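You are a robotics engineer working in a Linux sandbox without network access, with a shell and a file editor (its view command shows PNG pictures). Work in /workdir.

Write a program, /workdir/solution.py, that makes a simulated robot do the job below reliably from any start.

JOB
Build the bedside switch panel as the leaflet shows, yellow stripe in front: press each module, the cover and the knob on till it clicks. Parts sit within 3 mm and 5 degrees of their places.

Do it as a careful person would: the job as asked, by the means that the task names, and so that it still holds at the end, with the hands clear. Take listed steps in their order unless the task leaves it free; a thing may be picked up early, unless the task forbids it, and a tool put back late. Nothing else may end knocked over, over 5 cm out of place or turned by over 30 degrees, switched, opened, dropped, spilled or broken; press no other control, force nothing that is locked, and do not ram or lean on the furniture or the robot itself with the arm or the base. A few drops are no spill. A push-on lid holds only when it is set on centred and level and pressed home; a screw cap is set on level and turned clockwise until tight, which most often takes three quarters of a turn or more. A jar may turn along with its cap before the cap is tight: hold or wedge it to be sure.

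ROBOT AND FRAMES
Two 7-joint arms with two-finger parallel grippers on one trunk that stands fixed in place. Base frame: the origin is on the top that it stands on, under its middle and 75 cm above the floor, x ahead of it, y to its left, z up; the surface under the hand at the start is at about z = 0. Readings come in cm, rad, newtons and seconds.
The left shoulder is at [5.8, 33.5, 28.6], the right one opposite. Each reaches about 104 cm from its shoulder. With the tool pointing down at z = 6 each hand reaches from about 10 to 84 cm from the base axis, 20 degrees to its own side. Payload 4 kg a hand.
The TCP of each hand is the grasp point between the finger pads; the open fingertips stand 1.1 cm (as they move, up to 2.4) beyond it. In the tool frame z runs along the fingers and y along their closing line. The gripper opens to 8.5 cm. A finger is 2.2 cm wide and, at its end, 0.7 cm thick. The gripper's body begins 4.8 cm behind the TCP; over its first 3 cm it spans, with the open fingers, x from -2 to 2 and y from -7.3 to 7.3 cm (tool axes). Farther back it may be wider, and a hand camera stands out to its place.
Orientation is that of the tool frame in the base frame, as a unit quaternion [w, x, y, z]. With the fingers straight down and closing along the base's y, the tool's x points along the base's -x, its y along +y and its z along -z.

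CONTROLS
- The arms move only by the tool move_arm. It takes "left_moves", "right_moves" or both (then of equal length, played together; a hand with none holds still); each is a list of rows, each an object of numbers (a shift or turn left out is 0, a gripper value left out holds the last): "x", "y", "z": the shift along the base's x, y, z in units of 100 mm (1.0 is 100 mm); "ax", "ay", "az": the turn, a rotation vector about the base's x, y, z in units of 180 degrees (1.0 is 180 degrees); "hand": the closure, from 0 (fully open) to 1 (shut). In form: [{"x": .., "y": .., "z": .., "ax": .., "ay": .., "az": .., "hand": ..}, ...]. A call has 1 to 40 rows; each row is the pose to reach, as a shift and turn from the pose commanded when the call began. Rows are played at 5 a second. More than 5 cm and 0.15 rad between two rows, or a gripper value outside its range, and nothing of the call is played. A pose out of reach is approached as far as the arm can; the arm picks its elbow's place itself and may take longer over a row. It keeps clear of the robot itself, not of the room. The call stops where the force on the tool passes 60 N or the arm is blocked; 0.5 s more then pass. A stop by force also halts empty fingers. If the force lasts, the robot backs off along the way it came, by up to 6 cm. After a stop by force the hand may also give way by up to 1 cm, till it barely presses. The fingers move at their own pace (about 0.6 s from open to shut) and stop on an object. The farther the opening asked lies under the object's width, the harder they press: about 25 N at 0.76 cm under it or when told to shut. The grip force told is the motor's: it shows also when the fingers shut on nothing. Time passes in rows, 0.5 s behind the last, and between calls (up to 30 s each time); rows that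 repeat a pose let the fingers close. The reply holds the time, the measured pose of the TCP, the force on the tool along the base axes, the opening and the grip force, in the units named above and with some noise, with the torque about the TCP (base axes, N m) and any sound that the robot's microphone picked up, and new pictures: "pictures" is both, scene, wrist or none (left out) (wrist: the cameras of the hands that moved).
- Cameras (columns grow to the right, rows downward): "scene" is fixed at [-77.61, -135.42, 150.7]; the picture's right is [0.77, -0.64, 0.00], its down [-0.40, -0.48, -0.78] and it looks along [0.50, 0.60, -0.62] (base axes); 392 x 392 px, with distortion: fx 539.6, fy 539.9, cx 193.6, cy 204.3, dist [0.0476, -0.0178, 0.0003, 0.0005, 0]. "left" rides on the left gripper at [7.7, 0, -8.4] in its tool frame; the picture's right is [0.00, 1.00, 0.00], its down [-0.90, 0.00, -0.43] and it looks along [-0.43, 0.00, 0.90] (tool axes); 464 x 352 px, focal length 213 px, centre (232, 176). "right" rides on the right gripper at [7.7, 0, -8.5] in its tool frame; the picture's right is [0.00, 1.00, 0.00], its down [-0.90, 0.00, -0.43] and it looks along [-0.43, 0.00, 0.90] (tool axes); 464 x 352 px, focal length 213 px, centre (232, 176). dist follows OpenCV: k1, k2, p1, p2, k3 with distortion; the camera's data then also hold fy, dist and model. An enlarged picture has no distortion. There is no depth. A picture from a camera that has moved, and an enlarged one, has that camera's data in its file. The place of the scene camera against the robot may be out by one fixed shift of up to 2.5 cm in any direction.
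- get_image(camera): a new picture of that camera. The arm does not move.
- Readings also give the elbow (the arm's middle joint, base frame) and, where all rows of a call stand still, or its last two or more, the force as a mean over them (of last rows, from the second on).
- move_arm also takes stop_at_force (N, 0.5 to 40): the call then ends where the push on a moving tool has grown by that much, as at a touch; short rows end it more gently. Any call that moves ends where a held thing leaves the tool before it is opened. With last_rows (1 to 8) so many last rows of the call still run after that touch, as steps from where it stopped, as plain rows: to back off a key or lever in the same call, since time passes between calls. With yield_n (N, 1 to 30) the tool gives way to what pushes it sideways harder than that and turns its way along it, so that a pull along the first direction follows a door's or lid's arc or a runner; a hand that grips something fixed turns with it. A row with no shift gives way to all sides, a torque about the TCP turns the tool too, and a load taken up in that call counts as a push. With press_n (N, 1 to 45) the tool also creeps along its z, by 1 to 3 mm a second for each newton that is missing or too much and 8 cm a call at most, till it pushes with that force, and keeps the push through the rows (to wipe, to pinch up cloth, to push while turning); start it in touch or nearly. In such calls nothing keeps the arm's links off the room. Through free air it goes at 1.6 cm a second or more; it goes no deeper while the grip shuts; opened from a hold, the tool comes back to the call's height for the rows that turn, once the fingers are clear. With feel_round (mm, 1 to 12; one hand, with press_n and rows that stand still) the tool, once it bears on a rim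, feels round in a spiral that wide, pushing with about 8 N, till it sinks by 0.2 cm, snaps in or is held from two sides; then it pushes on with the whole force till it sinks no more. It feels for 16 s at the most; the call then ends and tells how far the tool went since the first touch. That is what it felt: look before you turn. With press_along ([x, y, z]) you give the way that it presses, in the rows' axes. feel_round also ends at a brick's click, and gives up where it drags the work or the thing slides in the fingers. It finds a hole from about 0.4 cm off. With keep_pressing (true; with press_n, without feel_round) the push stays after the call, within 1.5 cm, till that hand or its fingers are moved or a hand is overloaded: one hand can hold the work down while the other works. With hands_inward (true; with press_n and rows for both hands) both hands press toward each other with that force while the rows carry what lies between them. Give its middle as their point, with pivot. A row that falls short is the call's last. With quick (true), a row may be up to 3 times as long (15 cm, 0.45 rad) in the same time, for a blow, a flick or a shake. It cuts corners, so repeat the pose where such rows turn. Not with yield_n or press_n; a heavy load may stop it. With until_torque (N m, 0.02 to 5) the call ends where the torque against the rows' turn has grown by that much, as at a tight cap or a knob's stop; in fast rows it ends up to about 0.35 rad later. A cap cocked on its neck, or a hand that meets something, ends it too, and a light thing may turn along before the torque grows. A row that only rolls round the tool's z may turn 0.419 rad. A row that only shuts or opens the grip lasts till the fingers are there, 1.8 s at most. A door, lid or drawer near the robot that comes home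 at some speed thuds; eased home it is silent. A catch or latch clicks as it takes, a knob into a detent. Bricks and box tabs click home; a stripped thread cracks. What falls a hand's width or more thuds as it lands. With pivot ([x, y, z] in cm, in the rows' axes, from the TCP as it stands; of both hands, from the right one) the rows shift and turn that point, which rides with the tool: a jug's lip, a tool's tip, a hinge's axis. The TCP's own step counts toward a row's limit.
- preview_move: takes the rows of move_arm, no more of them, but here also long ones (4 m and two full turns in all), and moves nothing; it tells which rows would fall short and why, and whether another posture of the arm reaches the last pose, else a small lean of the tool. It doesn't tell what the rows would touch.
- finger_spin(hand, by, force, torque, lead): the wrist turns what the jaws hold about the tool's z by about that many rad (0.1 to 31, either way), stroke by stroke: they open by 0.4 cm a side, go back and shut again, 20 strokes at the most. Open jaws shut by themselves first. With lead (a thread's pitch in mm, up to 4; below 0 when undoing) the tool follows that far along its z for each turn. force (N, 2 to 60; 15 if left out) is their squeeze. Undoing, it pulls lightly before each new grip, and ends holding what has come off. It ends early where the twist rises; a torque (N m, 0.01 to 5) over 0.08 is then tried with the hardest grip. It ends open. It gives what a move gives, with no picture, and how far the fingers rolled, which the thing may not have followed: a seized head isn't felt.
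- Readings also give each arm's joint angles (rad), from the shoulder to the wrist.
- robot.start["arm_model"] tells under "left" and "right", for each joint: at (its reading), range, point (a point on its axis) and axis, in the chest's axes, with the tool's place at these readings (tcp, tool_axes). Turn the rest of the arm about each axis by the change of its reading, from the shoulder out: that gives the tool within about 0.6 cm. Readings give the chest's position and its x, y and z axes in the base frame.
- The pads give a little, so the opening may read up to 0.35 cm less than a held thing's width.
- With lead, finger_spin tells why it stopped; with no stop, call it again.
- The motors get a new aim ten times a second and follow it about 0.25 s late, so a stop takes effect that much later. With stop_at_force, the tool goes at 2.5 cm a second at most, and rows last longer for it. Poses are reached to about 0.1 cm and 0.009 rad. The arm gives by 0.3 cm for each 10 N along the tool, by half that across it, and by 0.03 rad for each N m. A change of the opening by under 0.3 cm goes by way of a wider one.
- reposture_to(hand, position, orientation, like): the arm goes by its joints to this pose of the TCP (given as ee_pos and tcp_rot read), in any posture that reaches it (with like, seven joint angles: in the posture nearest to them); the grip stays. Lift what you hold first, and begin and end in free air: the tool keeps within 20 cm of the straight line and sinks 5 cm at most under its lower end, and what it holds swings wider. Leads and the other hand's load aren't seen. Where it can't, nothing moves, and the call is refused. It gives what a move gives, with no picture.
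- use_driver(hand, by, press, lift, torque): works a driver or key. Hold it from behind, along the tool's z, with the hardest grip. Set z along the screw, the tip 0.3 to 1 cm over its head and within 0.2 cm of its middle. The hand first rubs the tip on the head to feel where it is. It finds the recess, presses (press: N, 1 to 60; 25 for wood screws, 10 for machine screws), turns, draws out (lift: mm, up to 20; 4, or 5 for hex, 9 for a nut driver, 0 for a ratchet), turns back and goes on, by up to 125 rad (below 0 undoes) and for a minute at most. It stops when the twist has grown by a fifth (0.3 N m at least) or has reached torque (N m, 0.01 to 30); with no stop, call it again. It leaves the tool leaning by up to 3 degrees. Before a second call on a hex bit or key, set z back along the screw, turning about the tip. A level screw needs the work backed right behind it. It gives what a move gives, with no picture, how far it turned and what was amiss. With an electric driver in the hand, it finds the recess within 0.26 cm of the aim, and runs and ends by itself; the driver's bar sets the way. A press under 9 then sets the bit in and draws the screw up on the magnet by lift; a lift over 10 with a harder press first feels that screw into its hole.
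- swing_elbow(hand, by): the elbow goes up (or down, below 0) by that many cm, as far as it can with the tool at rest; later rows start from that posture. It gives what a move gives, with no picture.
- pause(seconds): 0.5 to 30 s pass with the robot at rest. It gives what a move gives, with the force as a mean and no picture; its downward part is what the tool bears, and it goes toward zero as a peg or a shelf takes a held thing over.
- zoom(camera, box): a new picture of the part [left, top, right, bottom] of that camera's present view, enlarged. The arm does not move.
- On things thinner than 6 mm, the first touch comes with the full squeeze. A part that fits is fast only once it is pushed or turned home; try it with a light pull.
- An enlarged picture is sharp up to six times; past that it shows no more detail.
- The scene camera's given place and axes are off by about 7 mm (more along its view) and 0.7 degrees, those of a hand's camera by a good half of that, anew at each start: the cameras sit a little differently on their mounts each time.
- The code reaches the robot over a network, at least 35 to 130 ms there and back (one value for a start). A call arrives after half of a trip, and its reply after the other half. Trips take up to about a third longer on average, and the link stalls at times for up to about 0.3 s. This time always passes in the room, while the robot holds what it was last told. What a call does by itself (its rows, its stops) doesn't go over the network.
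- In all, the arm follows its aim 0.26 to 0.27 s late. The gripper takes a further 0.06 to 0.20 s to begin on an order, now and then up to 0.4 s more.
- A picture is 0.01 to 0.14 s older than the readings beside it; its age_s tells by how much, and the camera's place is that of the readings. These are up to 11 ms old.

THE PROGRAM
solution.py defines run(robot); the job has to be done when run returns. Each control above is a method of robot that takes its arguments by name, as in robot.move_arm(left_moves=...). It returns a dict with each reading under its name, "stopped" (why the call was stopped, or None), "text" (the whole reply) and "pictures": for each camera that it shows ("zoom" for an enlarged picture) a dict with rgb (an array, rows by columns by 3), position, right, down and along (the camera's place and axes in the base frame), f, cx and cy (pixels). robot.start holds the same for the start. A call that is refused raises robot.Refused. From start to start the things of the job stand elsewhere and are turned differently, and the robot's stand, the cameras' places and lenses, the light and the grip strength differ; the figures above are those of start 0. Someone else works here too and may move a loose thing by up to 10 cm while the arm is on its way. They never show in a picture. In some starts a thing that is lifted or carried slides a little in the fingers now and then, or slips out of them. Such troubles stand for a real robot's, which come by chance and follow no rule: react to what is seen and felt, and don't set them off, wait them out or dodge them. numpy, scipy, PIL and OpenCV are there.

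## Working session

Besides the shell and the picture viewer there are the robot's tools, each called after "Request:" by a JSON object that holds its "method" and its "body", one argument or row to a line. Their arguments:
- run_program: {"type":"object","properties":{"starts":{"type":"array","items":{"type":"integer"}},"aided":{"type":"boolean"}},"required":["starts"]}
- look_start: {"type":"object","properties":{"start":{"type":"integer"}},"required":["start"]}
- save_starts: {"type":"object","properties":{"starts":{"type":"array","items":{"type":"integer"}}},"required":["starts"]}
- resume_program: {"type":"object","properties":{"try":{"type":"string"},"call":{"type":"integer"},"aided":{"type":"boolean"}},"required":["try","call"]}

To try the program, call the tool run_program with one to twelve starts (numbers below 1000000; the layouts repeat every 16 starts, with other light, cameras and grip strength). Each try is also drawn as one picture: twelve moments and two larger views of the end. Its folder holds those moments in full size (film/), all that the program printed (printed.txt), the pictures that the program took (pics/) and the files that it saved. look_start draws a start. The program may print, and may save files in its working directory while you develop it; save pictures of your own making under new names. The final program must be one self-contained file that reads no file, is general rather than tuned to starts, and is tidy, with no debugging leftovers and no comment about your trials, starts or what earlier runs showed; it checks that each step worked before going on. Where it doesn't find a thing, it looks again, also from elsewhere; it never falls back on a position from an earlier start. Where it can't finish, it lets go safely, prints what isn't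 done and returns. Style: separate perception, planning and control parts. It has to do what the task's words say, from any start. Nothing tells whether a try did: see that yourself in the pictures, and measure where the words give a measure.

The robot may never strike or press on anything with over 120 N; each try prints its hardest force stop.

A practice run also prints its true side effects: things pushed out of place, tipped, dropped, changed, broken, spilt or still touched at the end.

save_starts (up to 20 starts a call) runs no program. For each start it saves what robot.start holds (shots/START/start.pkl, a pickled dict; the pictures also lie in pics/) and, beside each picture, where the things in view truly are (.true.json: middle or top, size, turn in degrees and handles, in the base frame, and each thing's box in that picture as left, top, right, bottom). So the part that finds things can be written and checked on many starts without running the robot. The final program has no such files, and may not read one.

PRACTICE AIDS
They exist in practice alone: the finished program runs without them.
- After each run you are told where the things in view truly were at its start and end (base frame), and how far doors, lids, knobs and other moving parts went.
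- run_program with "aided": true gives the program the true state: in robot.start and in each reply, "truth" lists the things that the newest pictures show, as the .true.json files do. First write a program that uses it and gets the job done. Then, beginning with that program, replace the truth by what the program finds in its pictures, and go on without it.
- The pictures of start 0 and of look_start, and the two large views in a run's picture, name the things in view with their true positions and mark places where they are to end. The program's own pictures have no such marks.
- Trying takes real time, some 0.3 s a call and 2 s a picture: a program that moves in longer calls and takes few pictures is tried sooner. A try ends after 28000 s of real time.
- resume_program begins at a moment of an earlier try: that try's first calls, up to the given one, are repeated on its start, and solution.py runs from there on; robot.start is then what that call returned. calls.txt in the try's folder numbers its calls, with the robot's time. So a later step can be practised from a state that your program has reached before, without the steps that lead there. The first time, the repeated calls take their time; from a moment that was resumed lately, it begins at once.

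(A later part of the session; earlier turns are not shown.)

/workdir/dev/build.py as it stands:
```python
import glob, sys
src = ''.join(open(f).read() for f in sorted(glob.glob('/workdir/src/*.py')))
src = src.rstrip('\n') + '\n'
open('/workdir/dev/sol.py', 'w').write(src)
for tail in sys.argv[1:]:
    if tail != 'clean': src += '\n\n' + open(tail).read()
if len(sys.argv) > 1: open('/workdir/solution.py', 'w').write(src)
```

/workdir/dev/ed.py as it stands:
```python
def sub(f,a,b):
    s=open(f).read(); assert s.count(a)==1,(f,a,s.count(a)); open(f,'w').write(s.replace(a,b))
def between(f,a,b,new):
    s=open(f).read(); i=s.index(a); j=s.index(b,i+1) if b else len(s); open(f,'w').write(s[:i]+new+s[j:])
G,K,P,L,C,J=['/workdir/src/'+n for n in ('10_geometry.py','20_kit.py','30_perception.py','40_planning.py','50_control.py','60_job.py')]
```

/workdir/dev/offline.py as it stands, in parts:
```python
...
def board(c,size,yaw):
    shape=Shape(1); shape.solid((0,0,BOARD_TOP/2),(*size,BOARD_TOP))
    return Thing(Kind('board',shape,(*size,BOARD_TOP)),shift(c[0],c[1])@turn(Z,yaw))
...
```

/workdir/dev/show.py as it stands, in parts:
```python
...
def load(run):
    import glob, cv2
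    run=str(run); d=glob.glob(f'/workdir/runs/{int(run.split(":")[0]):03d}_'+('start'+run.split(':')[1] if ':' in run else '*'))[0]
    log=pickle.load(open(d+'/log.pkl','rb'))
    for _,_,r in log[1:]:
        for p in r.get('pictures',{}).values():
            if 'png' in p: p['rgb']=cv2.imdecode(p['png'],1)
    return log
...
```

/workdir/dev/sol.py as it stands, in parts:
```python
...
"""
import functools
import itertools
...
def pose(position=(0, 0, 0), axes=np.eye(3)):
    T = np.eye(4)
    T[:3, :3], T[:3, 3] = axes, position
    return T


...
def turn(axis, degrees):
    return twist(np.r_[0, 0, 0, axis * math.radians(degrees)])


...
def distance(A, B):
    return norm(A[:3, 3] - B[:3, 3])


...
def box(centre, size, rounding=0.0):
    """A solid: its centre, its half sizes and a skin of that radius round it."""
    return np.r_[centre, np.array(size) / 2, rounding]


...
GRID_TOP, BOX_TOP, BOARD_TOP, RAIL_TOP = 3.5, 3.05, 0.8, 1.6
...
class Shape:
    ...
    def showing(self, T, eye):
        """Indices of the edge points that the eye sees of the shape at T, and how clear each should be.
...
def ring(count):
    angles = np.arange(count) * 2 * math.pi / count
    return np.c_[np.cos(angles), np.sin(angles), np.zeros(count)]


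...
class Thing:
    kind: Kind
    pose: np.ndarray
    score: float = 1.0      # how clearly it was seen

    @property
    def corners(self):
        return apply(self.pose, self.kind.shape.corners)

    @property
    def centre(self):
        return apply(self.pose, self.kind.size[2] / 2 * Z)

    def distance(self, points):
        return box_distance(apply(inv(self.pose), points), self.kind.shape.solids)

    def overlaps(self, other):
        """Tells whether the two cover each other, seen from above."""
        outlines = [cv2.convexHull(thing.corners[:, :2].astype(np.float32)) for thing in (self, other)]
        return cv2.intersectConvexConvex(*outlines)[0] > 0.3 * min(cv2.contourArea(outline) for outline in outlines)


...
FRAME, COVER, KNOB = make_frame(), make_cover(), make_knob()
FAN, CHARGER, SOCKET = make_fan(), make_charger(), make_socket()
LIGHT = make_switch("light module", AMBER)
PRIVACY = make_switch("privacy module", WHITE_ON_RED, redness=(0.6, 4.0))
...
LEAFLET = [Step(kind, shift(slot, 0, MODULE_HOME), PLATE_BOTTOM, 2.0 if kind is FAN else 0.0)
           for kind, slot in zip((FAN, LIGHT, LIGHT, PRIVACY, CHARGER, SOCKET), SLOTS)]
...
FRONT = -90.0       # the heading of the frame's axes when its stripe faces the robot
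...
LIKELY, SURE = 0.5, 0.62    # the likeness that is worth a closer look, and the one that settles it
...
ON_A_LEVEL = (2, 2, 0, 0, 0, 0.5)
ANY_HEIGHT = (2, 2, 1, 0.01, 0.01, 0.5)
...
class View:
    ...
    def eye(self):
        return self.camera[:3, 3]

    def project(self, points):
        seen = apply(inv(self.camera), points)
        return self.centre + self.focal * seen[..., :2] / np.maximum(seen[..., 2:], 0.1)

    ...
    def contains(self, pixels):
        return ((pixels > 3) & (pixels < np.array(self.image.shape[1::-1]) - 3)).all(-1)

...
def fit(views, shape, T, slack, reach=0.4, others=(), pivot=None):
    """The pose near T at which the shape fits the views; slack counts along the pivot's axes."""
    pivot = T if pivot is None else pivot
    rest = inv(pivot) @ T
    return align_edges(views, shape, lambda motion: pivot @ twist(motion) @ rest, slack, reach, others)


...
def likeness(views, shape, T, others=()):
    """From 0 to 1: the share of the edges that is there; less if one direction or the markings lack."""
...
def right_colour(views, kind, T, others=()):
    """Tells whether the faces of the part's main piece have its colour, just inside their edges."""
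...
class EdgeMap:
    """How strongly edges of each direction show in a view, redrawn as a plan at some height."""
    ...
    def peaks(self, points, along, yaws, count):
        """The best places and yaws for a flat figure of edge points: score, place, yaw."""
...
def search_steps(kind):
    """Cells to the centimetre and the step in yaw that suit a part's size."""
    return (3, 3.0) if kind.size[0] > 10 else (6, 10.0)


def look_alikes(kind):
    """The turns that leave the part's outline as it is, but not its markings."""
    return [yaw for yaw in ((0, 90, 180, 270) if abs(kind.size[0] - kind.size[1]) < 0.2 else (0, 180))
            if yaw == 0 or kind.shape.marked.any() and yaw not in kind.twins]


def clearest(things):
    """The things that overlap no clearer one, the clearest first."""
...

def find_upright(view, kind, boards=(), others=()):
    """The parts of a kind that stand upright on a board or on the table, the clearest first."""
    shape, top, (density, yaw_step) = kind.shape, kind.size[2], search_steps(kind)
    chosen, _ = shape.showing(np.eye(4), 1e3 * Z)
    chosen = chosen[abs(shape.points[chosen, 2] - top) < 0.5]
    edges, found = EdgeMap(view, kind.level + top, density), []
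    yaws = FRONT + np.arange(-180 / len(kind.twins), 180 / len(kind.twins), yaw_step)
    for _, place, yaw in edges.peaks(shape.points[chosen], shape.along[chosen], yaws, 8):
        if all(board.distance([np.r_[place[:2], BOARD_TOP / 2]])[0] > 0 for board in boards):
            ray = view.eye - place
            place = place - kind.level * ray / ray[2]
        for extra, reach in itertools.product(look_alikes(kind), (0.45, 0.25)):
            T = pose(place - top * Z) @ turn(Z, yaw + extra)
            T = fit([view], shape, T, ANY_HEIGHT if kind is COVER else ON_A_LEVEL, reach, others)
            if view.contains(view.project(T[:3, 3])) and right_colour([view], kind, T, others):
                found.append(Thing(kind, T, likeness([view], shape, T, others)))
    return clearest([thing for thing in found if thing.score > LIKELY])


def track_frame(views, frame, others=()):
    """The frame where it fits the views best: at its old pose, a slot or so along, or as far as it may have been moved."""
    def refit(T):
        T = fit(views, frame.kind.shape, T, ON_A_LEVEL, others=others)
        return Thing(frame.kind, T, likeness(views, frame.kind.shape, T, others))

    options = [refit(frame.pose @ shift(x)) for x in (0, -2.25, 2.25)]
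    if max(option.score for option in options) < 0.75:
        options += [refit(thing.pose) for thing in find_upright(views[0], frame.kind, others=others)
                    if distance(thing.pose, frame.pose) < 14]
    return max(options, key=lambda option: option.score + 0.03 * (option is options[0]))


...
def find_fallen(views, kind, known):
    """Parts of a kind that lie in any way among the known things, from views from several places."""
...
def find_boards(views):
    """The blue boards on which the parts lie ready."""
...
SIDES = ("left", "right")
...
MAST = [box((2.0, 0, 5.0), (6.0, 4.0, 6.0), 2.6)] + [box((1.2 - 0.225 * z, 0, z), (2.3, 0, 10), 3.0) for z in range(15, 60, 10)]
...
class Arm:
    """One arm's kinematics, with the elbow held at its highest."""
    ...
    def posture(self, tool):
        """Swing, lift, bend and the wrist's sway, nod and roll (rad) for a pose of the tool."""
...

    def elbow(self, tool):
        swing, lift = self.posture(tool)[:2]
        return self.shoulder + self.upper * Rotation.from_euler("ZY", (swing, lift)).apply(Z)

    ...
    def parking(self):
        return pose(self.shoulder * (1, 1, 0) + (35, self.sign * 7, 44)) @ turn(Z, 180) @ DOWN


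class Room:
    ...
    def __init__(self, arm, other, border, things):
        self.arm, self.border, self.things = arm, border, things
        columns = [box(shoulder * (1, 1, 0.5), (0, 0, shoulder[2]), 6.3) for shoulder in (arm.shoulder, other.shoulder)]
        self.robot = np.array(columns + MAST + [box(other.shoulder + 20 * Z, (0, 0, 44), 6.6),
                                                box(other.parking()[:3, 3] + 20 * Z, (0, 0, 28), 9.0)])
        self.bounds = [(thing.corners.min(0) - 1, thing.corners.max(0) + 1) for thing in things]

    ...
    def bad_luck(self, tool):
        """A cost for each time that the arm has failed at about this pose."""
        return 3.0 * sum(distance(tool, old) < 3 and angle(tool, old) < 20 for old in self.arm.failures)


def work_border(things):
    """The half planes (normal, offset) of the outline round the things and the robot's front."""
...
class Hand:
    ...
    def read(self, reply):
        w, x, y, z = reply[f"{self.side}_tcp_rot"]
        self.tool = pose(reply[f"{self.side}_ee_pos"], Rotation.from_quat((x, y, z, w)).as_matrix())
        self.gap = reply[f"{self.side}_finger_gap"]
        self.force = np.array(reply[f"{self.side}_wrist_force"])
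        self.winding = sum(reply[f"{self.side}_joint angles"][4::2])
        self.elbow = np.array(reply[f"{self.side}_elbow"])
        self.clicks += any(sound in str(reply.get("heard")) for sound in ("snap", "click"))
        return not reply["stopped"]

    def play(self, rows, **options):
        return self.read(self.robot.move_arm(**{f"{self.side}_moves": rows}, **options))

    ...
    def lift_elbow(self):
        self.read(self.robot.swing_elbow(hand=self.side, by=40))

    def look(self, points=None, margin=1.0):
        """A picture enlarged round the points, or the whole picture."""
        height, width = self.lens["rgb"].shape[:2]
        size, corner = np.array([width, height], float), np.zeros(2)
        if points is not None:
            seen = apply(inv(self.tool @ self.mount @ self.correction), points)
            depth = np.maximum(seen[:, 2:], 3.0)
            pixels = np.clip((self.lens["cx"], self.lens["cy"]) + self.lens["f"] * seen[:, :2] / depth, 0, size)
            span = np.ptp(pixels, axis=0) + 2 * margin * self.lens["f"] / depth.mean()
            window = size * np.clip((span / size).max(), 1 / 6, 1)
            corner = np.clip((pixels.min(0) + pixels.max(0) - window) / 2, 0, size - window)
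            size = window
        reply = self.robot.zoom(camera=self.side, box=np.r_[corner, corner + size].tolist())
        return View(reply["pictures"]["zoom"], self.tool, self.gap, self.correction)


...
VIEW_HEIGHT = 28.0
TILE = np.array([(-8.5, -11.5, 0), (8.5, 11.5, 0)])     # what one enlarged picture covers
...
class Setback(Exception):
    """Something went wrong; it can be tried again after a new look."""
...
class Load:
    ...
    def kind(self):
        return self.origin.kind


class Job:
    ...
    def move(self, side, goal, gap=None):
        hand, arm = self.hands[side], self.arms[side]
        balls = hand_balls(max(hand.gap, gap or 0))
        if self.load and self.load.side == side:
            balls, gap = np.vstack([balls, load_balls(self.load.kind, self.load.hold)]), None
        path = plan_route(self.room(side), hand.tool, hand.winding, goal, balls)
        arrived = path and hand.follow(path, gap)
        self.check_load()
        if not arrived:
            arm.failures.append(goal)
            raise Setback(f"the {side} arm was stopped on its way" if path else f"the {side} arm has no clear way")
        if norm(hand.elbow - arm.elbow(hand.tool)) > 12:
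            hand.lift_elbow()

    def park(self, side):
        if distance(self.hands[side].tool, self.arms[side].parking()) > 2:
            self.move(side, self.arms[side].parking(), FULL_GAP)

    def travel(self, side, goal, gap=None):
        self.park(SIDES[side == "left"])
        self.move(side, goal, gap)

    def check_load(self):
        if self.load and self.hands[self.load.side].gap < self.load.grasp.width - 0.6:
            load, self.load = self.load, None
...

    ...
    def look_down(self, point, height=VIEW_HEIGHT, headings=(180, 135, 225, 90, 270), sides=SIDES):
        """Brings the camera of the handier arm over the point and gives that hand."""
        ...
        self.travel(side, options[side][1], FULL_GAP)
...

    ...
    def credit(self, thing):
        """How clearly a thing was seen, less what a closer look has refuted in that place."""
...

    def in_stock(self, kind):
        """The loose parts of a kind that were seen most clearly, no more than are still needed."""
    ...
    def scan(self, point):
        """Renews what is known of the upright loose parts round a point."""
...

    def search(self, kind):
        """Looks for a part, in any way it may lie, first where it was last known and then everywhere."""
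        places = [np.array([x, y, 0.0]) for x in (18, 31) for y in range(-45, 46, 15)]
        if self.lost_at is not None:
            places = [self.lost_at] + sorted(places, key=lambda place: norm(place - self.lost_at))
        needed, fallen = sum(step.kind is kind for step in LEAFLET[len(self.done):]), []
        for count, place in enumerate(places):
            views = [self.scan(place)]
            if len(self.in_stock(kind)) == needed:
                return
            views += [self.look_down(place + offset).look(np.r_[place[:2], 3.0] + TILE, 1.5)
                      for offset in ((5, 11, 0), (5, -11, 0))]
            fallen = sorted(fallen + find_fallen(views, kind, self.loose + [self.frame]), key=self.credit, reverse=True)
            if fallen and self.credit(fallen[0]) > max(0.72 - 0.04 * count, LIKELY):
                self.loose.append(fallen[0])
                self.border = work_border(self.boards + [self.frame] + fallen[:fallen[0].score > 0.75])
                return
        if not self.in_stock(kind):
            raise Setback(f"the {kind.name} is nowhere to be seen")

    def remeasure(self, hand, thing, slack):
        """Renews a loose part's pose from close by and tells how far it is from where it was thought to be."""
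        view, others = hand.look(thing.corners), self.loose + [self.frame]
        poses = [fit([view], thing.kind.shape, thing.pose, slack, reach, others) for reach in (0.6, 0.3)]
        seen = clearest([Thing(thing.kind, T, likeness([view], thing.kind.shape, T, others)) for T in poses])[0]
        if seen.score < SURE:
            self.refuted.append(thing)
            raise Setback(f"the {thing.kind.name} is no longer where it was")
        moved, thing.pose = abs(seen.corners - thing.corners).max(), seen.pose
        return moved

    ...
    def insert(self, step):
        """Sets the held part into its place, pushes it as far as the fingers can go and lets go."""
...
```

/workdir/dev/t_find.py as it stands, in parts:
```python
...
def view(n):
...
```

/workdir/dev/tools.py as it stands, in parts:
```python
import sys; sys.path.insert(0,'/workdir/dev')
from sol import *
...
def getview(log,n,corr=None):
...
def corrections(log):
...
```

View /workdir/view/a.png

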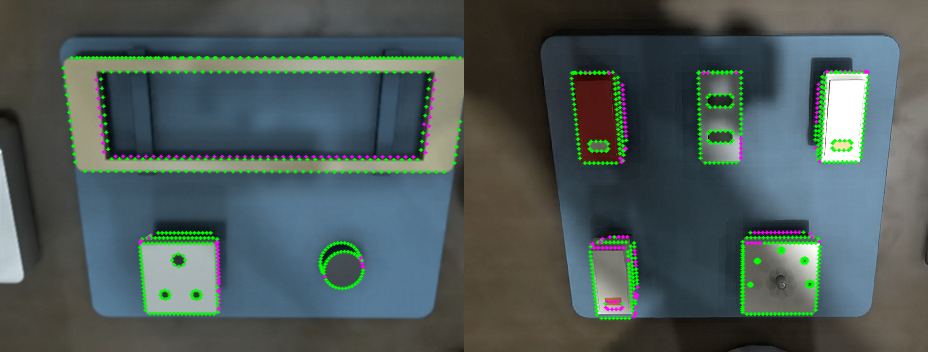

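```bash
cd /workdir/dev; export OMP_NUM_THREADS=1; cat > /tmp/e.py <<'E'
import sys; sys.path.insert(0,'/workdir/dev')
from ed import *
between(P,'def find_upright','def track_frame','''def find_upright(view, kind, boards=(), others=()):
    """The parts of a kind that stand upright on a board or on the table, the clearest first."""
    def refit(T, reach):
        poses = [fit([view], shape, T @ turn(Z, extra), ANY_HEIGHT if kind is COVER else ON_A_LEVEL, reach, others)
                 for extra in look_alikes(kind)]
        return [Thing(kind, T, likeness([view], shape, T, others)) for T in poses
                if view.contains(view.project(T[:3, 3])) and right_colour([view], kind, T, others)]

    shape, top, (density, yaw_step) = kind.shape, kind.size[2], search_steps(kind)
    chosen, _ = shape.showing(np.eye(4), 1e3 * Z)
    chosen = chosen[abs(shape.points[chosen, 2] - top) < 0.5]
    edges, found = EdgeMap(view, kind.level + top, density), []
    yaws = FRONT + np.arange(-180 / len(kind.twins), 180 / len(kind.twins), yaw_step)
    for _, place, yaw in edges.peaks(shape.points[chosen], shape.along[chosen], yaws, 8):
        if all(board.distance([np.r_[place[:2], BOARD_TOP / 2]])[0] > 0 for board in boards):
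            ray = view.eye - place
            place = place - kind.level * ray / ray[2]
        for reach in (0.45, 0.25):
            found += refit(pose(place - top * Z) @ turn(Z, yaw), reach)
    # An unclear fit may have taken a neighbouring edge for the right one.
    for thing, offset in itertools.product(clearest(found), 0.4 * ring(4)):
        if 0.45 < thing.score < 0.85:
            found += refit(thing.pose @ pose(offset), 0.25)
    return clearest([thing for thing in found if thing.score > LIKELY])


''')
# posture
sub(L,'''    def elbow(self, tool):''','''    def joints(self, tool):
        return np.insert(self.posture(tool) * (-self.sign, 1, 1, self.sign, 1, self.sign), 2, 0.0)

    def elbow(self, tool):''')
sub(L,'''        self.robot = np.array(columns + MAST + [box(other.shoulder + 20 * Z, (0, 0, 44), 6.6),
                                                box(other.parking()[:3, 3] + 20 * Z, (0, 0, 28), 9.0)])
''','''        upper_arm = [box(point, (0, 0, 10), 6.7) for point in np.linspace(other.shoulder, other.elbow(other.parking()), 4)]
        self.robot = np.array(columns + MAST + upper_arm + [box(other.parking()[:3, 3] + 20 * Z, (0, 0, 28), 9.0)])
''')
sub(L,'distance(tool, old) < 3 and','distance(tool, old) < 5 and')
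sub(C,'''        self.winding = sum(reply[f"{self.side}_joint angles"][4::2])
''','''        self.joints = np.array(reply[f"{self.side}_joint angles"])
''')
sub(C,'''    def play(self, rows''','''    @property
    def winding(self):
        return self.joints[4] + self.joints[6]

    def play(self, rows''')
sub(C,'''    def look(self, points''','''    def take_posture(self, joints):
        """Brings the arm to about these joint angles with the tool where it is, if it can."""
        x, y, z, w = Rotation.from_matrix(self.tool[:3, :3]).as_quat().tolist()
        with contextlib.suppress(self.robot.Refused):
            self.read(self.robot.reposture_to(hand=self.side, position=self.tool[:3, 3].tolist(),
                                              orientation=[w, x, y, z], like=joints.tolist()))

    def look(self, points''')
sub(G,'import functools','import contextlib\nimport functools')
sub(J,'''        self.check_load()
        if not arrived:
            arm.failures.append(goal)
            raise Setback(f"the {side} arm was stopped on its way" if path else f"the {side} arm has no clear way")
        if norm(hand.elbow - arm.elbow(hand.tool)) > 12:
            hand.lift_elbow()
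''','''        self.check_load()
        self.mind_posture(side)
        if not arrived:
            arm.failures.append(goal)
            raise Setback(f"the {side} arm was stopped on its way" if path else f"the {side} arm has no clear way")

    def mind_posture(self, side):
        """Keeps the arm in the posture that the plans count on: the elbow high and the shoulder untwisted."""
        hand, arm = self.hands[side], self.arms[side]
        astray = norm(hand.elbow - arm.elbow(hand.tool))
        if hand.tool[2, 3] > VIEW_HEIGHT - 1 and not self.load:
            if astray > 3 or abs(hand.joints[2]) > 1.0:
                hand.take_posture(arm.joints(hand.tool))
        elif astray > 12:
            hand.lift_elbow()
''')
between(J,'    def search(self, kind):','    def remeasure','''    def search(self, kind):
        """Looks for a part: upright near where it was last known, then in any way it may lie, there and everywhere."""
        needed, fallen = sum(step.kind is kind for step in LEAFLET[len(self.done):]), []
        boards = [board.centre for board in self.boards]
        places = [np.array([x, y, 0.0]) for x in (18, 31) for y in range(-45, 46, 15)]
        if self.lost_at is not None:
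            boards, places = (sorted(points, key=lambda point: norm(point - self.lost_at)) for points in (boards, places))
            boards, places = [self.lost_at] + boards[:1], [self.lost_at] + places
        for place in boards:
            self.scan(place)
            if len(self.in_stock(kind)) == needed:
                return
        for count, place in enumerate(places):
            views = [self.scan(place)]
            if len(self.in_stock(kind)) == needed:
                return
            views += [self.look_down(place + offset).look(np.r_[place[:2], 3.0] + TILE, 1.5)
                      for offset in ((5, 11, 0), (5, -11, 0))]
            fallen = sorted(fallen + find_fallen(views, kind, self.loose + [self.frame]), key=self.credit, reverse=True)
            if fallen and self.credit(fallen[0]) > max(0.72 - 0.04 * count, LIKELY):
                self.loose.append(fallen[0])
                if fallen[0].score > 0.75:
                    self.border = work_border(self.boards + [self.frame, fallen[0]])
                return
        if not self.in_stock(kind):
            raise Setback(f"the {kind.name} is nowhere to be seen")

''')
E
python3 /tmp/e.py; python3 build.py tail_rec.py; python3 - <<'E'
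from tools import *
log=show.load('16:14'); corr,F=corrections(log)
zs=[n for n in range(len(log)) if log[n][0]=='zoom']
boards=find_boards([getview(log,n,corr) for n in zs[:2]])
for n in zs[10:12]:
    t0=time.time(); v=getview(log,n,corr); f=[t for k in (FAN,LIGHT,PRIVACY,CHARGER,SOCKET,KNOB,COVER) for t in find_upright(v,k,boards)]
    print(n,[(t.kind.name[:5],t.pose[:2,3].round().tolist(),round(float(t.score),2)) for t in f if t.score>.55],time.time()-t0)
for s in SIDES:
    a=Arm(log[0][2],s)
    for n in (20,25,45,50):
        r=log[n][2]
        if s+'_tcp_rot' not in r: continue
        w,x,y,z=r[s+'_tcp_rot']; T=pose(r[s+'_ee_pos'],Rotation.from_quat((x,y,z,w)).as_matrix()); print(s,a.joints(T),r[s+'_joint angles'])
E
python3 t_plan.py 1 5 10 14 | cut -c1-400
```

```text
31 [('three', [17.0, -12.0], 0.93), ('knob', [17.0, -22.0], 0.89), ('cover', [26.0, -17.0], 0.88)] 9.038865327835083
35 [('fan m', [17.0, 32.0], 0.86), ('light', [26.0, 29.0], 0.93), ('light', [17.0, 42.0], 0.91), ('priva', [26.0, 42.0], 0.88), ('charg', [26.0, 36.0], 0.91)] 5.716734409332275
left [-0.2   0.11  0.    1.32 -0.    1.72  0.19] [1.923, -0.564, 1.314, 1.346, 0.574, 1.899, -0.449]
left [-0.19  0.1   0.    1.33  0.01  1.71  0.19] [2.36, -0.11, 2.532, 1.344, 0.068, 1.707, 0.185]
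right [-0.19  0.11  0.    1.32  0.01  1.71  0.2 ] [0.265, 0.11, 0.545, 1.33, -0.052, 1.716, 0.272]
right [ 1.16  0.79  0.    1.48 -0.24  0.95 -1.02] [1.04, 0.808, -0.206, 1.477, -0.058, 0.937, -1.155]
1 9s fan c5.6 r w4.4 t1.45 lean 22v/22v | lig c2.0 r w4.5 t1.35 | lig> c5.7 l w2.2 t1.56 lean 32v/32v | lig c2.0 r w4.5 t1.35 | pri c4.6 r w4.5 t1.96 lean 22^/22^ | cha c3.7 r w4.5 t1.92 lean 12^/12^ | thr c1.8 l w4.5 t1.35 | cov c2.7 r w5.9 t0.05 | kno c3.9 l w2.6 t0.60 lean 12v/12v
5 3s fan c1.8 r w4.5 t1.35 | lig c1.9 l w4.5 t1.35 | lig c6.0 r w4.5 t1.96 lean 22^/22^ | pri c3.5 r w4.5 t1.35 | cha c2.1 r w4.5 t1.35 | thr c2.2 l w4.5 t1.35 | cov c3.4 l w5.9 t0.05 | kno c4.3 l w2.6 t0.60 lean 12v/12v
10 1s fan c1.9 r w4.5 t1.35 | lig c1.7 l w4.5 t1.35 | lig c2.2 r w4.5 t1.35 | pri c2.5 l w4.5 t1.35 | cha c2.2 r w4.5 t1.35 | thr c1.9 l w4.5 t1.35 | cov c2.9 l w5.9 t0.05 | kno c2.9 l w2.6 t0.35
14 6s fan c4.7 r w4.4 t1.38 lean 12v/12v | lig c2.0 r w4.5 t1.35 | lig> c5.7 l w2.2 t1.56 lean 32v/32v | lig c2.0 r w4.5 t1.35 | pri c4.6 r w4.5 t1.96 lean 22^/22^ | cha c3.6 r w4.5 t1.92 lean 12^/12^ | thr c1.8 l w4.5 t1.35 | cov c2.8 r w5.9 t0.05 | kno c3.9 l w2.6 t0.60 lean 12v/12v
```

Request:
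{"method": "run_program", "body": {
  "starts": [8,14,15,7,11,12,13],
  "aided": true
}}

```text
start 8: the program ran to its end; ended at 508 s after 234 calls; force stops 0; side effects: none; picture: runs/017_start8/film.png
truly, at the start (base frame, cm): switch frame middle [21.6, -1.9, 1.8], turned -172.0 degrees; fan module middle [23.3, 28.7, 3.0], turned -163.0 degrees; light module middle [31.0, 24.0, 2.6], turned -90.0 degrees; light module middle [21.6, 35.6, 2.6], turned 23.0 degrees; privacy module middle [29.3, 37.8, 2.6], turned -157.0 degrees; charger module middle [29.8, 29.2, 2.5], turned 34.0 degrees; three pin module middle [22.0, -17.0, 2.5], turned -90.0 degrees; fan knob middle [22.0, -27.0, 1.6], turned -90.0 degrees; cover plate middle [31.0, -22.0, 2.1], turned -90.0 degrees; kettle lid middle [48.4, 33.6, 19.2], turned to -0.0 degrees (shut 0.0, open 80.0); kettle switch middle [47.8, 23.4, 19.7], turned to 0.0 degrees (shut 0.0, open 14.0); switch panel leaflet middle [51.2, -22.5, 13.3], turned -90.0 degrees; kettle middle [48.2, 30.8, 10.8], turned -93.0 degrees; kettle base middle [48.3, 33.5, 1.2], turned -93.0 degrees; spray trigger middle [46.0, 62.6, 16.7], turned to -0.0 degrees (shut 0.0, open 20.0); cover board middle [26.5, -22.0, 0.8], turned -90.0 degrees
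truly, at the end (base frame, cm): switch frame middle [21.3, 5.0, 1.8], turned -90.0 degrees; fan module middle [21.3, 11.8, 3.5], turned -90.0 degrees; light module middle [21.3, 8.4, 3.1], turned -90.0 degrees; light module middle [21.3, 6.1, 3.1], turned -90.0 degrees; privacy module middle [21.3, 3.9, 3.2], turned -90.0 degrees; charger module middle [21.4, 1.6, 3.0], turned 90.0 degrees; three pin module middle [21.3, -1.7, 3.0], turned -90.0 degrees; fan knob middle [21.3, 11.8, 5.4], turned -84.0 degrees; cover plate middle [21.3, 5.0, 4.0], turned -90.0 degrees; kettle lid middle [48.4, 33.6, 19.2], turned to -0.0 degrees (shut 0.0, open 80.0); kettle switch middle [47.8, 23.4, 19.7], turned to 0.0 degrees (shut 0.0, open 14.0); lid middle [53.5, -57.0, 21.0], turned -80.0 degrees; spray trigger middle [46.0, 62.6, 16.7], turned to -0.0 degrees (shut 0.0, open 20.0); lid middle [53.0, -68.0, 21.0], turned -110.0 degrees; kettle middle [48.2, 30.8, 10.8], turned -93.0 degrees; switch panel leaflet middle [51.2, -22.5, 13.3], turned -90.0 degrees
truly, parts that move: kettle lid turns from 0 (shut) to 80 (open) degrees: -0 at the start, -0 to -0 on the way, -0 at the end; kettle switch turns from 0 (shut) to 14 (open) degrees: 0 at the start, 0 to 0 on the way, 0 at the end; spray trigger turns from 0 (shut) to 20 (open) degrees: -0 at the start, -0 to -0 on the way, -0 at the end; middle desk drawer slides from 0 (shut) to 350 (open) mm: 0 at the start, 0 to 0 on the way, 0 at the end
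The panel is built.
calls 235 pictures 67 cpu 41

start 14: the program ran to its end; ended at 505 s after 235 calls; force stops 0; side effects: none; picture: runs/017_start14/film.png
truly, at the start (base frame, cm): switch frame middle [21.0, 10.0, 1.8], turned -90.0 degrees; fan module middle [17.0, 32.0, 3.0], turned -90.0 degrees; light module middle [26.0, 29.0, 2.6], turned -90.0 degrees; light module middle [17.0, 42.0, 2.6], turned -90.0 degrees; privacy module middle [26.0, 42.0, 2.6], turned -90.0 degrees; charger module middle [26.0, 35.5, 2.5], turned -90.0 degrees; three pin module middle [17.0, -12.0, 2.5], turned -90.0 degrees; fan knob middle [17.0, -22.0, 1.6], turned -90.0 degrees; cover plate middle [26.0, -17.0, 2.1], turned -90.0 degrees; kettle lid middle [43.4, 38.6, 19.2], turned to -0.0 degrees (shut 0.0, open 80.0); kettle switch middle [42.8, 28.4, 19.7], turned to 0.0 degrees (shut 0.0, open 14.0); kettle middle [43.2, 35.8, 10.8], turned -93.0 degrees; switch panel leaflet middle [46.5, -17.3, 13.3], turned -90.0 degrees; kettle base middle [43.4, 38.5, 1.2], turned -93.0 degrees; glass middle [35.5, 54.4, 5.0], turned -70.0 degrees; module board middle [21.5, 35.5, 0.4], turned -90.0 degrees
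truly, at the end (base frame, cm): switch frame middle [21.0, 10.0, 1.8], turned -90.0 degrees; fan module middle [21.0, 16.8, 3.5], turned -90.0 degrees; light module middle [21.0, 13.4, 3.1], turned -89.0 degrees; light module middle [21.0, 11.1, 3.1], turned -90.0 degrees; privacy module middle [21.0, 8.9, 3.1], turned -90.0 degrees; charger module middle [21.0, 6.6, 3.0], turned -90.0 degrees; three pin module middle [21.0, 3.3, 3.0], turned -90.0 degrees; fan knob middle [21.0, 16.8, 5.4], turned -108.0 degrees; cover plate middle [21.0, 10.0, 4.0], turned -90.0 degrees; kettle lid middle [43.4, 38.6, 19.2], turned to -0.0 degrees (shut 0.0, open 80.0); lid middle [48.5, -52.0, 21.0], turned -80.0 degrees; kettle switch middle [42.8, 28.4, 19.7], turned to 0.0 degrees (shut 0.0, open 14.0); lid middle [48.0, -63.0, 21.0], turned -110.0 degrees; kettle middle [43.2, 35.8, 10.8], turned -93.0 degrees; still water bottle middle [48.5, -52.0, 10.7], turned -80.0 degrees; spray trigger middle [41.1, 69.6, 16.7], turned to -0.0 degrees (shut 0.0, open 20.0)
truly, parts that move: kettle lid turns from 0 (shut) to 80 (open) degrees: -0 at the start, -0 to -0 on the way, -0 at the end; kettle switch turns from 0 (shut) to 14 (open) degrees: 0 at the start, 0 to 0 on the way, 0 at the end; middle desk drawer slides from 0 (shut) to 350 (open) mm: 0 at the start, 0 to 0 on the way, 0 at the end; left desk drawer slides from 0 (shut) to 350 (open) mm: 0 at the start, 0 to 0 on the way, 0 at the end; spray trigger turns from 0 (shut) to 20 (open) degrees: -0 at the start, -0 to -0 on the way, -0 at the end
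Setback: the knob has moved.
The panel is built.
calls 236 pictures 68 cpu 56

start 15: the program ran to its end; ended at 515 s after 237 calls; force stops 0; side effects: none; picture: runs/017_start15/film.png
truly, at the start (base frame, cm): switch frame middle [14.4, -5.9, 1.8], turned 92.0 degrees; fan module middle [23.7, 17.4, 3.0], turned -150.0 degrees; light module middle [31.0, 14.0, 2.6], turned -90.0 degrees; light module middle [22.0, 27.0, 2.6], turned -90.0 degrees; privacy module middle [31.0, 27.0, 2.6], turned -90.0 degrees; charger module middle [30.1, 21.5, 2.5], turned 26.0 degrees; three pin module middle [22.0, -27.0, 2.5], turned -90.0 degrees; fan knob middle [22.0, -37.0, 1.6], turned -90.0 degrees; cover plate middle [31.0, -32.0, 2.1], turned -90.0 degrees; kettle switch middle [47.8, 13.4, 19.7], turned to 0.0 degrees (shut 0.0, open 14.0); kettle lid middle [48.4, 23.6, 19.2], turned to -0.0 degrees (shut 0.0, open 80.0); switch panel leaflet middle [51.2, -32.5, 13.3], turned -90.0 degrees; kettle middle [48.2, 20.8, 10.8], turned -93.0 degrees; kettle base middle [48.4, 23.5, 1.2], turned -93.0 degrees; cover board middle [26.5, -32.0, 0.8], turned -90.0 degrees; kettle cord middle [59.2, 10.6, 0.4]
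truly, at the end (base frame, cm): switch frame middle [21.6, -4.4, 1.8], turned -90.0 degrees; fan module middle [21.6, 2.4, 3.5], turned -90.0 degrees; light module middle [21.6, -1.0, 3.1], turned -90.0 degrees; light module middle [21.6, -3.2, 3.1], turned -89.0 degrees; privacy module middle [21.6, -5.5, 3.1], turned -90.0 degrees; charger module middle [21.6, -7.7, 3.0], turned 90.0 degrees; three pin module middle [21.6, -11.1, 3.0], turned -90.0 degrees; fan knob middle [21.6, 2.4, 5.4], turned -94.0 degrees; cover plate middle [21.6, -4.4, 4.0], turned -90.0 degrees; hair dryer middle [46.0, 67.4, 41.8], turned -89.0 degrees; kettle lid middle [48.4, 23.6, 19.2], turned to -0.0 degrees (shut 0.0, open 80.0); spray trigger middle [51.1, 50.7, 16.7], turned to -0.0 degrees (shut 0.0, open 20.0); coiled cord middle [42.3, 69.1, 26.4]; kettle switch middle [47.8, 13.4, 19.7], turned to 0.0 degrees (shut 0.0, open 14.0); lid middle [53.5, -67.0, 21.0], turned -80.0 degrees; switch panel leaflet middle [51.2, -32.5, 13.3], turned -90.0 degrees
truly, parts that move: kettle switch turns from 0 (shut) to 14 (open) degrees: 0 at the start, 0 to 0 on the way, 0 at the end; kettle lid turns from 0 (shut) to 80 (open) degrees: -0 at the start, -0 to -0 on the way, -0 at the end; spray trigger turns from 0 (shut) to 20 (open) degrees: -0 at the start, -0 to -0 on the way, -0 at the end; middle desk drawer slides from 0 (shut) to 350 (open) mm: 0 at the start, 0 to 0 on the way, 0 at the end; left desk drawer slides from 0 (shut) to 350 (open) mm: 0 at the start, 0 to 0 on the way, 0 at the end
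Setback: the light module slipped out of the fingers.
The panel is built.
calls 238 pictures 66 cpu 41

start 7: the program ran to its end; ended at 463 s after 215 calls; force stops 0; side effects: none; picture: runs/017_start7/film.png
truly, at the start (base frame, cm): switch frame middle [24.5, -10.7, 1.8], turned -91.0 degrees; fan module middle [23.1, 14.0, 3.0], turned -80.0 degrees; light module middle [31.0, 9.0, 2.6], turned -90.0 degrees; light module middle [21.2, 21.4, 2.6], turned -178.0 degrees; privacy module middle [30.0, 22.5, 2.6], turned -49.0 degrees; charger module middle [29.7, 14.9, 2.5], turned -62.0 degrees; three pin module middle [22.0, -32.0, 2.5], turned -90.0 degrees; fan knob middle [22.0, -42.0, 1.6], turned -90.0 degrees; cover plate middle [31.0, -37.0, 2.1], turned -90.0 degrees; kettle switch middle [47.8, 8.4, 19.7], turned to 0.0 degrees (shut 0.0, open 14.0); kettle lid middle [48.4, 18.6, 19.2], turned to -0.0 degrees (shut 0.0, open 80.0); switch panel leaflet middle [47.7, -36.7, 13.3], turned -88.0 degrees; kettle middle [48.2, 15.8, 10.8], turned -93.0 degrees; kettle cord middle [59.2, 5.6, 0.4]; kettle base middle [48.4, 18.5, 1.2], turned -93.0 degrees; kettle plug middle [67.9, 30.9, 7.0], turned -90.0 degrees
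truly, at the end (base frame, cm): switch frame middle [24.5, -10.7, 1.8], turned -91.0 degrees; fan module middle [24.6, -3.9, 3.5], turned -91.0 degrees; light module middle [24.6, -7.3, 3.1], turned -91.0 degrees; light module middle [24.6, -9.6, 3.1], turned -91.0 degrees; privacy module middle [24.5, -11.8, 3.1], turned -91.0 degrees; charger module middle [24.5, -14.1, 3.0], turned -91.0 degrees; three pin module middle [24.4, -17.4, 3.0], turned -91.0 degrees; fan knob middle [24.6, -3.9, 5.4], turned -78.0 degrees; cover plate middle [24.5, -10.7, 4.0], turned -91.0 degrees; kettle lid middle [48.4, 18.6, 19.2], turned to -0.0 degrees (shut 0.0, open 80.0); switch panel leaflet middle [47.7, -36.7, 13.3], turned -88.0 degrees; kettle switch middle [47.8, 8.4, 19.7], turned to 0.0 degrees (shut 0.0, open 14.0); lid middle [53.5, -72.0, 21.0], turned -80.0 degrees; kettle middle [48.2, 15.8, 10.8], turned -93.0 degrees
truly, parts that move: kettle switch turns from 0 (shut) to 14 (open) degrees: 0 at the start, 0 to 0 on the way, 0 at the end; kettle lid turns from 0 (shut) to 80 (open) degrees: -0 at the start, -0 to -0 on the way, -0 at the end; middle desk drawer slides from 0 (shut) to 350 (open) mm: 0 at the start, 0 to 0 on the way, 0 at the end
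Setback: the knob does not go in.
The panel is built.
calls 216 pictures 62 cpu 41

start 11: the program ran to its end; ended at 527 s after 260 calls; force stops 0; side effects: none; picture: runs/017_start11/film.png
truly, at the start (base frame, cm): switch frame middle [18.9, 8.9, 1.8], turned 176.0 degrees; fan module middle [22.0, 32.0, 3.0], turned -90.0 degrees; light module middle [31.0, 29.0, 2.6], turned -90.0 degrees; light module middle [22.0, 42.0, 2.6], turned -90.0 degrees; privacy module middle [29.2, 41.8, 2.6], turned -69.0 degrees; charger module middle [31.0, 35.5, 2.5], turned -90.0 degrees; three pin module middle [22.0, -12.0, 2.5], turned -90.0 degrees; fan knob middle [22.0, -22.0, 1.6], turned -90.0 degrees; cover plate middle [31.0, -17.0, 2.1], turned -90.0 degrees; kettle lid middle [48.4, 38.6, 19.2], turned to -0.0 degrees (shut 0.0, open 80.0); spray trigger middle [52.6, 65.9, 16.7], turned to -0.0 degrees (shut 0.0, open 20.0); switch panel leaflet middle [51.2, -17.5, 13.3], turned -90.0 degrees; kettle switch middle [47.8, 28.4, 19.7], turned to 0.0 degrees (shut 0.0, open 14.0); glass middle [40.5, 54.4, 5.0], turned -70.0 degrees; kettle middle [48.2, 35.8, 10.8], turned -93.0 degrees; spray bottle middle [50.5, 65.1, 10.3], turned -160.0 degrees
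truly, at the end (base frame, cm): switch frame middle [20.2, 10.1, 1.8], turned -90.0 degrees; fan module middle [20.3, 16.9, 3.5], turned -90.0 degrees; light module middle [20.2, 13.5, 3.1], turned -90.0 degrees; light module middle [20.3, 11.3, 3.1], turned -90.0 degrees; privacy module middle [20.2, 9.0, 3.1], turned -90.0 degrees; charger module middle [20.2, 6.8, 3.0], turned -90.0 degrees; three pin module middle [20.2, 3.4, 3.0], turned -90.0 degrees; fan knob middle [20.3, 16.9, 5.4], turned -81.0 degrees; cover plate middle [20.2, 10.1, 4.0], turned 90.0 degrees; kettle lid middle [48.4, 38.6, 19.2], turned to -0.0 degrees (shut 0.0, open 80.0); kettle switch middle [47.8, 28.4, 19.7], turned to 0.0 degrees (shut 0.0, open 14.0); lid middle [53.5, -52.0, 21.0], turned -80.0 degrees; lid middle [53.0, -63.0, 21.0], turned -110.0 degrees; kettle middle [48.2, 35.8, 10.8], turned -93.0 degrees; spray trigger middle [52.6, 65.9, 16.7], turned to -0.0 degrees (shut 0.0, open 20.0); still water bottle middle [53.5, -52.0, 10.7], turned -80.0 degrees
truly, parts that move: kettle lid turns from 0 (shut) to 80 (open) degrees: -0 at the start, -0 to -0 on the way, -0 at the end; spray trigger turns from 0 (shut) to 20 (open) degrees: -0 at the start, -0 to -0 on the way, -0 at the end; kettle switch turns from 0 (shut) to 14 (open) degrees: 0 at the start, 0 to 0 on the way, 0 at the end; middle desk drawer slides from 0 (shut) to 350 (open) mm: 0 at the start, 0 to 0 on the way, 0 at the end; left desk drawer slides from 0 (shut) to 350 (open) mm: 0 at the start, 0 to 0 on the way, 0 at the end
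Setback: the fingers met something at the frame.
Setback: the light module slipped out of the fingers.
Setback: the charger module does not go in.
The panel is built.
calls 261 pictures 77 cpu 54

start 12: the program ran to its end; ended at 496 s after 245 calls; force stops 0; side effects: none; picture: runs/017_start12/film.png
truly, at the start (base frame, cm): switch frame middle [19.8, -1.0, 1.8], turned 4.0 degrees; fan module middle [21.7, 20.1, 3.0], turned 106.0 degrees; light module middle [29.6, 20.6, 2.6], turned 32.0 degrees; light module middle [22.0, 32.0, 2.6], turned -90.0 degrees; privacy module middle [31.0, 32.0, 2.6], turned -90.0 degrees; charger module middle [31.0, 25.5, 2.5], turned -90.0 degrees; three pin module middle [22.6, -20.8, 2.5], turned -89.0 degrees; fan knob middle [22.8, -30.7, 1.6], turned -89.0 degrees; cover plate middle [31.7, -25.6, 2.1], turned -89.0 degrees; kettle switch middle [47.8, 18.4, 19.7], turned to 0.0 degrees (shut 0.0, open 14.0); kettle lid middle [48.4, 28.6, 19.2], turned to -0.0 degrees (shut 0.0, open 80.0); kettle middle [48.2, 25.8, 10.8], turned -93.0 degrees; switch panel leaflet middle [51.2, -27.5, 13.3], turned -90.0 degrees; kettle base middle [48.3, 28.5, 1.2], turned -93.0 degrees; kettle cord middle [59.2, 15.6, 0.4]; kettle plug middle [67.9, 41.0, 7.0], turned -90.0 degrees
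truly, at the end (base frame, cm): switch frame middle [21.6, 1.0, 1.8], turned -90.0 degrees; fan module middle [21.6, 7.8, 3.5], turned -90.0 degrees; light module middle [21.6, 2.1, 3.1], turned -89.0 degrees; light module middle [21.7, 4.4, 3.1], turned -89.0 degrees; privacy module middle [21.7, -0.1, 3.1], turned -90.0 degrees; charger module middle [21.7, -2.4, 3.0], turned -90.0 degrees; three pin module middle [21.6, -5.7, 3.0], turned -90.0 degrees; fan knob middle [21.6, 7.8, 5.4], turned -93.0 degrees; cover plate middle [21.6, 1.0, 4.0], turned -90.0 degrees; kettle lid middle [48.4, 28.6, 19.2], turned to -0.0 degrees (shut 0.0, open 80.0); kettle switch middle [47.8, 18.4, 19.7], turned to 0.0 degrees (shut 0.0, open 14.0); lid middle [53.5, -62.0, 21.0], turned -80.0 degrees; switch panel leaflet middle [51.2, -27.5, 13.3], turned -90.0 degrees; kettle middle [48.2, 25.8, 10.8], turned -93.0 degrees; glass middle [40.5, 44.4, 5.0], turned -70.0 degrees; spray bottle middle [48.4, 55.9, 10.3], turned -157.0 degrees
truly, parts that move: kettle switch turns from 0 (shut) to 14 (open) degrees: 0 at the start, 0 to 0 on the way, 0 at the end; kettle lid turns from 0 (shut) to 80 (open) degrees: -0 at the start, -0 to -0 on the way, -0 at the end; middle desk drawer slides from 0 (shut) to 350 (open) mm: 0 at the start, 0 to 0 on the way, 0 at the end; left desk drawer slides from 0 (shut) to 350 (open) mm: 0 at the start, 0 to 0 on the way, 0 at the end
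Setback: the fan module is no longer where it was.
Setback: the light module does not go in.
The panel is built.
calls 246 pictures 71 cpu 42

start 13: the program ran to its end; ended at 420 s after 210 calls; force stops 0; side effects: none; picture: runs/017_start13/film.png
truly, at the start (base frame, cm): switch frame middle [20.1, -1.5, 1.8], turned -88.0 degrees; fan module middle [17.0, 22.0, 3.0], turned -90.0 degrees; light module middle [26.0, 19.0, 2.6], turned -90.0 degrees; light module middle [17.0, 32.0, 2.6], turned -90.0 degrees; privacy module middle [26.0, 32.0, 2.6], turned -90.0 degrees; charger module middle [26.0, 25.5, 2.5], turned -90.0 degrees; fan knob middle [17.0, -32.0, 1.6], turned -90.0 degrees; cover plate middle [26.0, -27.0, 2.1], turned -90.0 degrees; kettle switch middle [42.8, 18.4, 19.7], turned to 0.0 degrees (shut 0.0, open 14.0); kettle lid middle [43.4, 28.6, 19.2], turned to -0.0 degrees (shut 0.0, open 80.0); switch panel leaflet middle [45.4, -27.7, 13.3], turned -90.0 degrees; kettle middle [43.2, 25.8, 10.8], turned -93.0 degrees; kettle cord middle [54.2, 15.6, 0.4]; kettle base middle [43.3, 28.5, 1.2], turned -93.0 degrees; cover board middle [21.5, -27.0, 0.8], turned -90.0 degrees; spare socket switch middle [59.1, -45.3, 6.4], turned to 0.0 degrees (shut 0.0, open 14.0)
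truly, at the end (base frame, cm): switch frame middle [20.1, -1.5, 1.8], turned -88.0 degrees; fan module middle [19.9, 5.3, 3.5], turned -88.0 degrees; light module middle [20.0, 1.9, 3.1], turned -88.0 degrees; light module middle [20.1, -0.3, 3.1], turned -88.0 degrees; privacy module middle [20.1, -2.6, 3.1], turned -88.0 degrees; charger module middle [20.2, -4.8, 3.0], turned -88.0 degrees; three pin module middle [20.3, -8.2, 3.0], turned -88.0 degrees; fan knob middle [19.9, 5.3, 5.4], turned -117.0 degrees; cover plate middle [20.1, -1.5, 4.0], turned -88.0 degrees; kettle lid middle [43.4, 28.6, 19.2], turned to -0.0 degrees (shut 0.0, open 80.0); hair dryer middle [41.0, 72.4, 41.8], turned -89.0 degrees; lid middle [48.5, -62.0, 21.0], turned -80.0 degrees; kettle switch middle [42.8, 18.4, 19.7], turned to 0.0 degrees (shut 0.0, open 14.0); switch panel leaflet middle [45.4, -27.7, 13.3], turned -90.0 degrees; coiled cord middle [37.3, 74.1, 26.4]; kettle middle [43.2, 25.8, 10.8], turned -93.0 degrees
truly, parts that move: kettle switch turns from 0 (shut) to 14 (open) degrees: 0 at the start, 0 to 0 on the way, 0 at the end; kettle lid turns from 0 (shut) to 80 (open) degrees: -0 at the start, -0 to -0 on the way, -0 at the end; spare socket switch turns from 0 (shut) to 14 (open) degrees: 0 at the start, 0 to 0 on the way, 0 at the end; middle desk drawer slides from 0 (shut) to 350 (open) mm: 0 at the start, 0 to 0 on the way, 0 at the end; left desk drawer slides from 0 (shut) to 350 (open) mm: 0 at the start, 0 to 0 on the way, 0 at the end
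The panel is built.
calls 211 pictures 62 cpu 35
```

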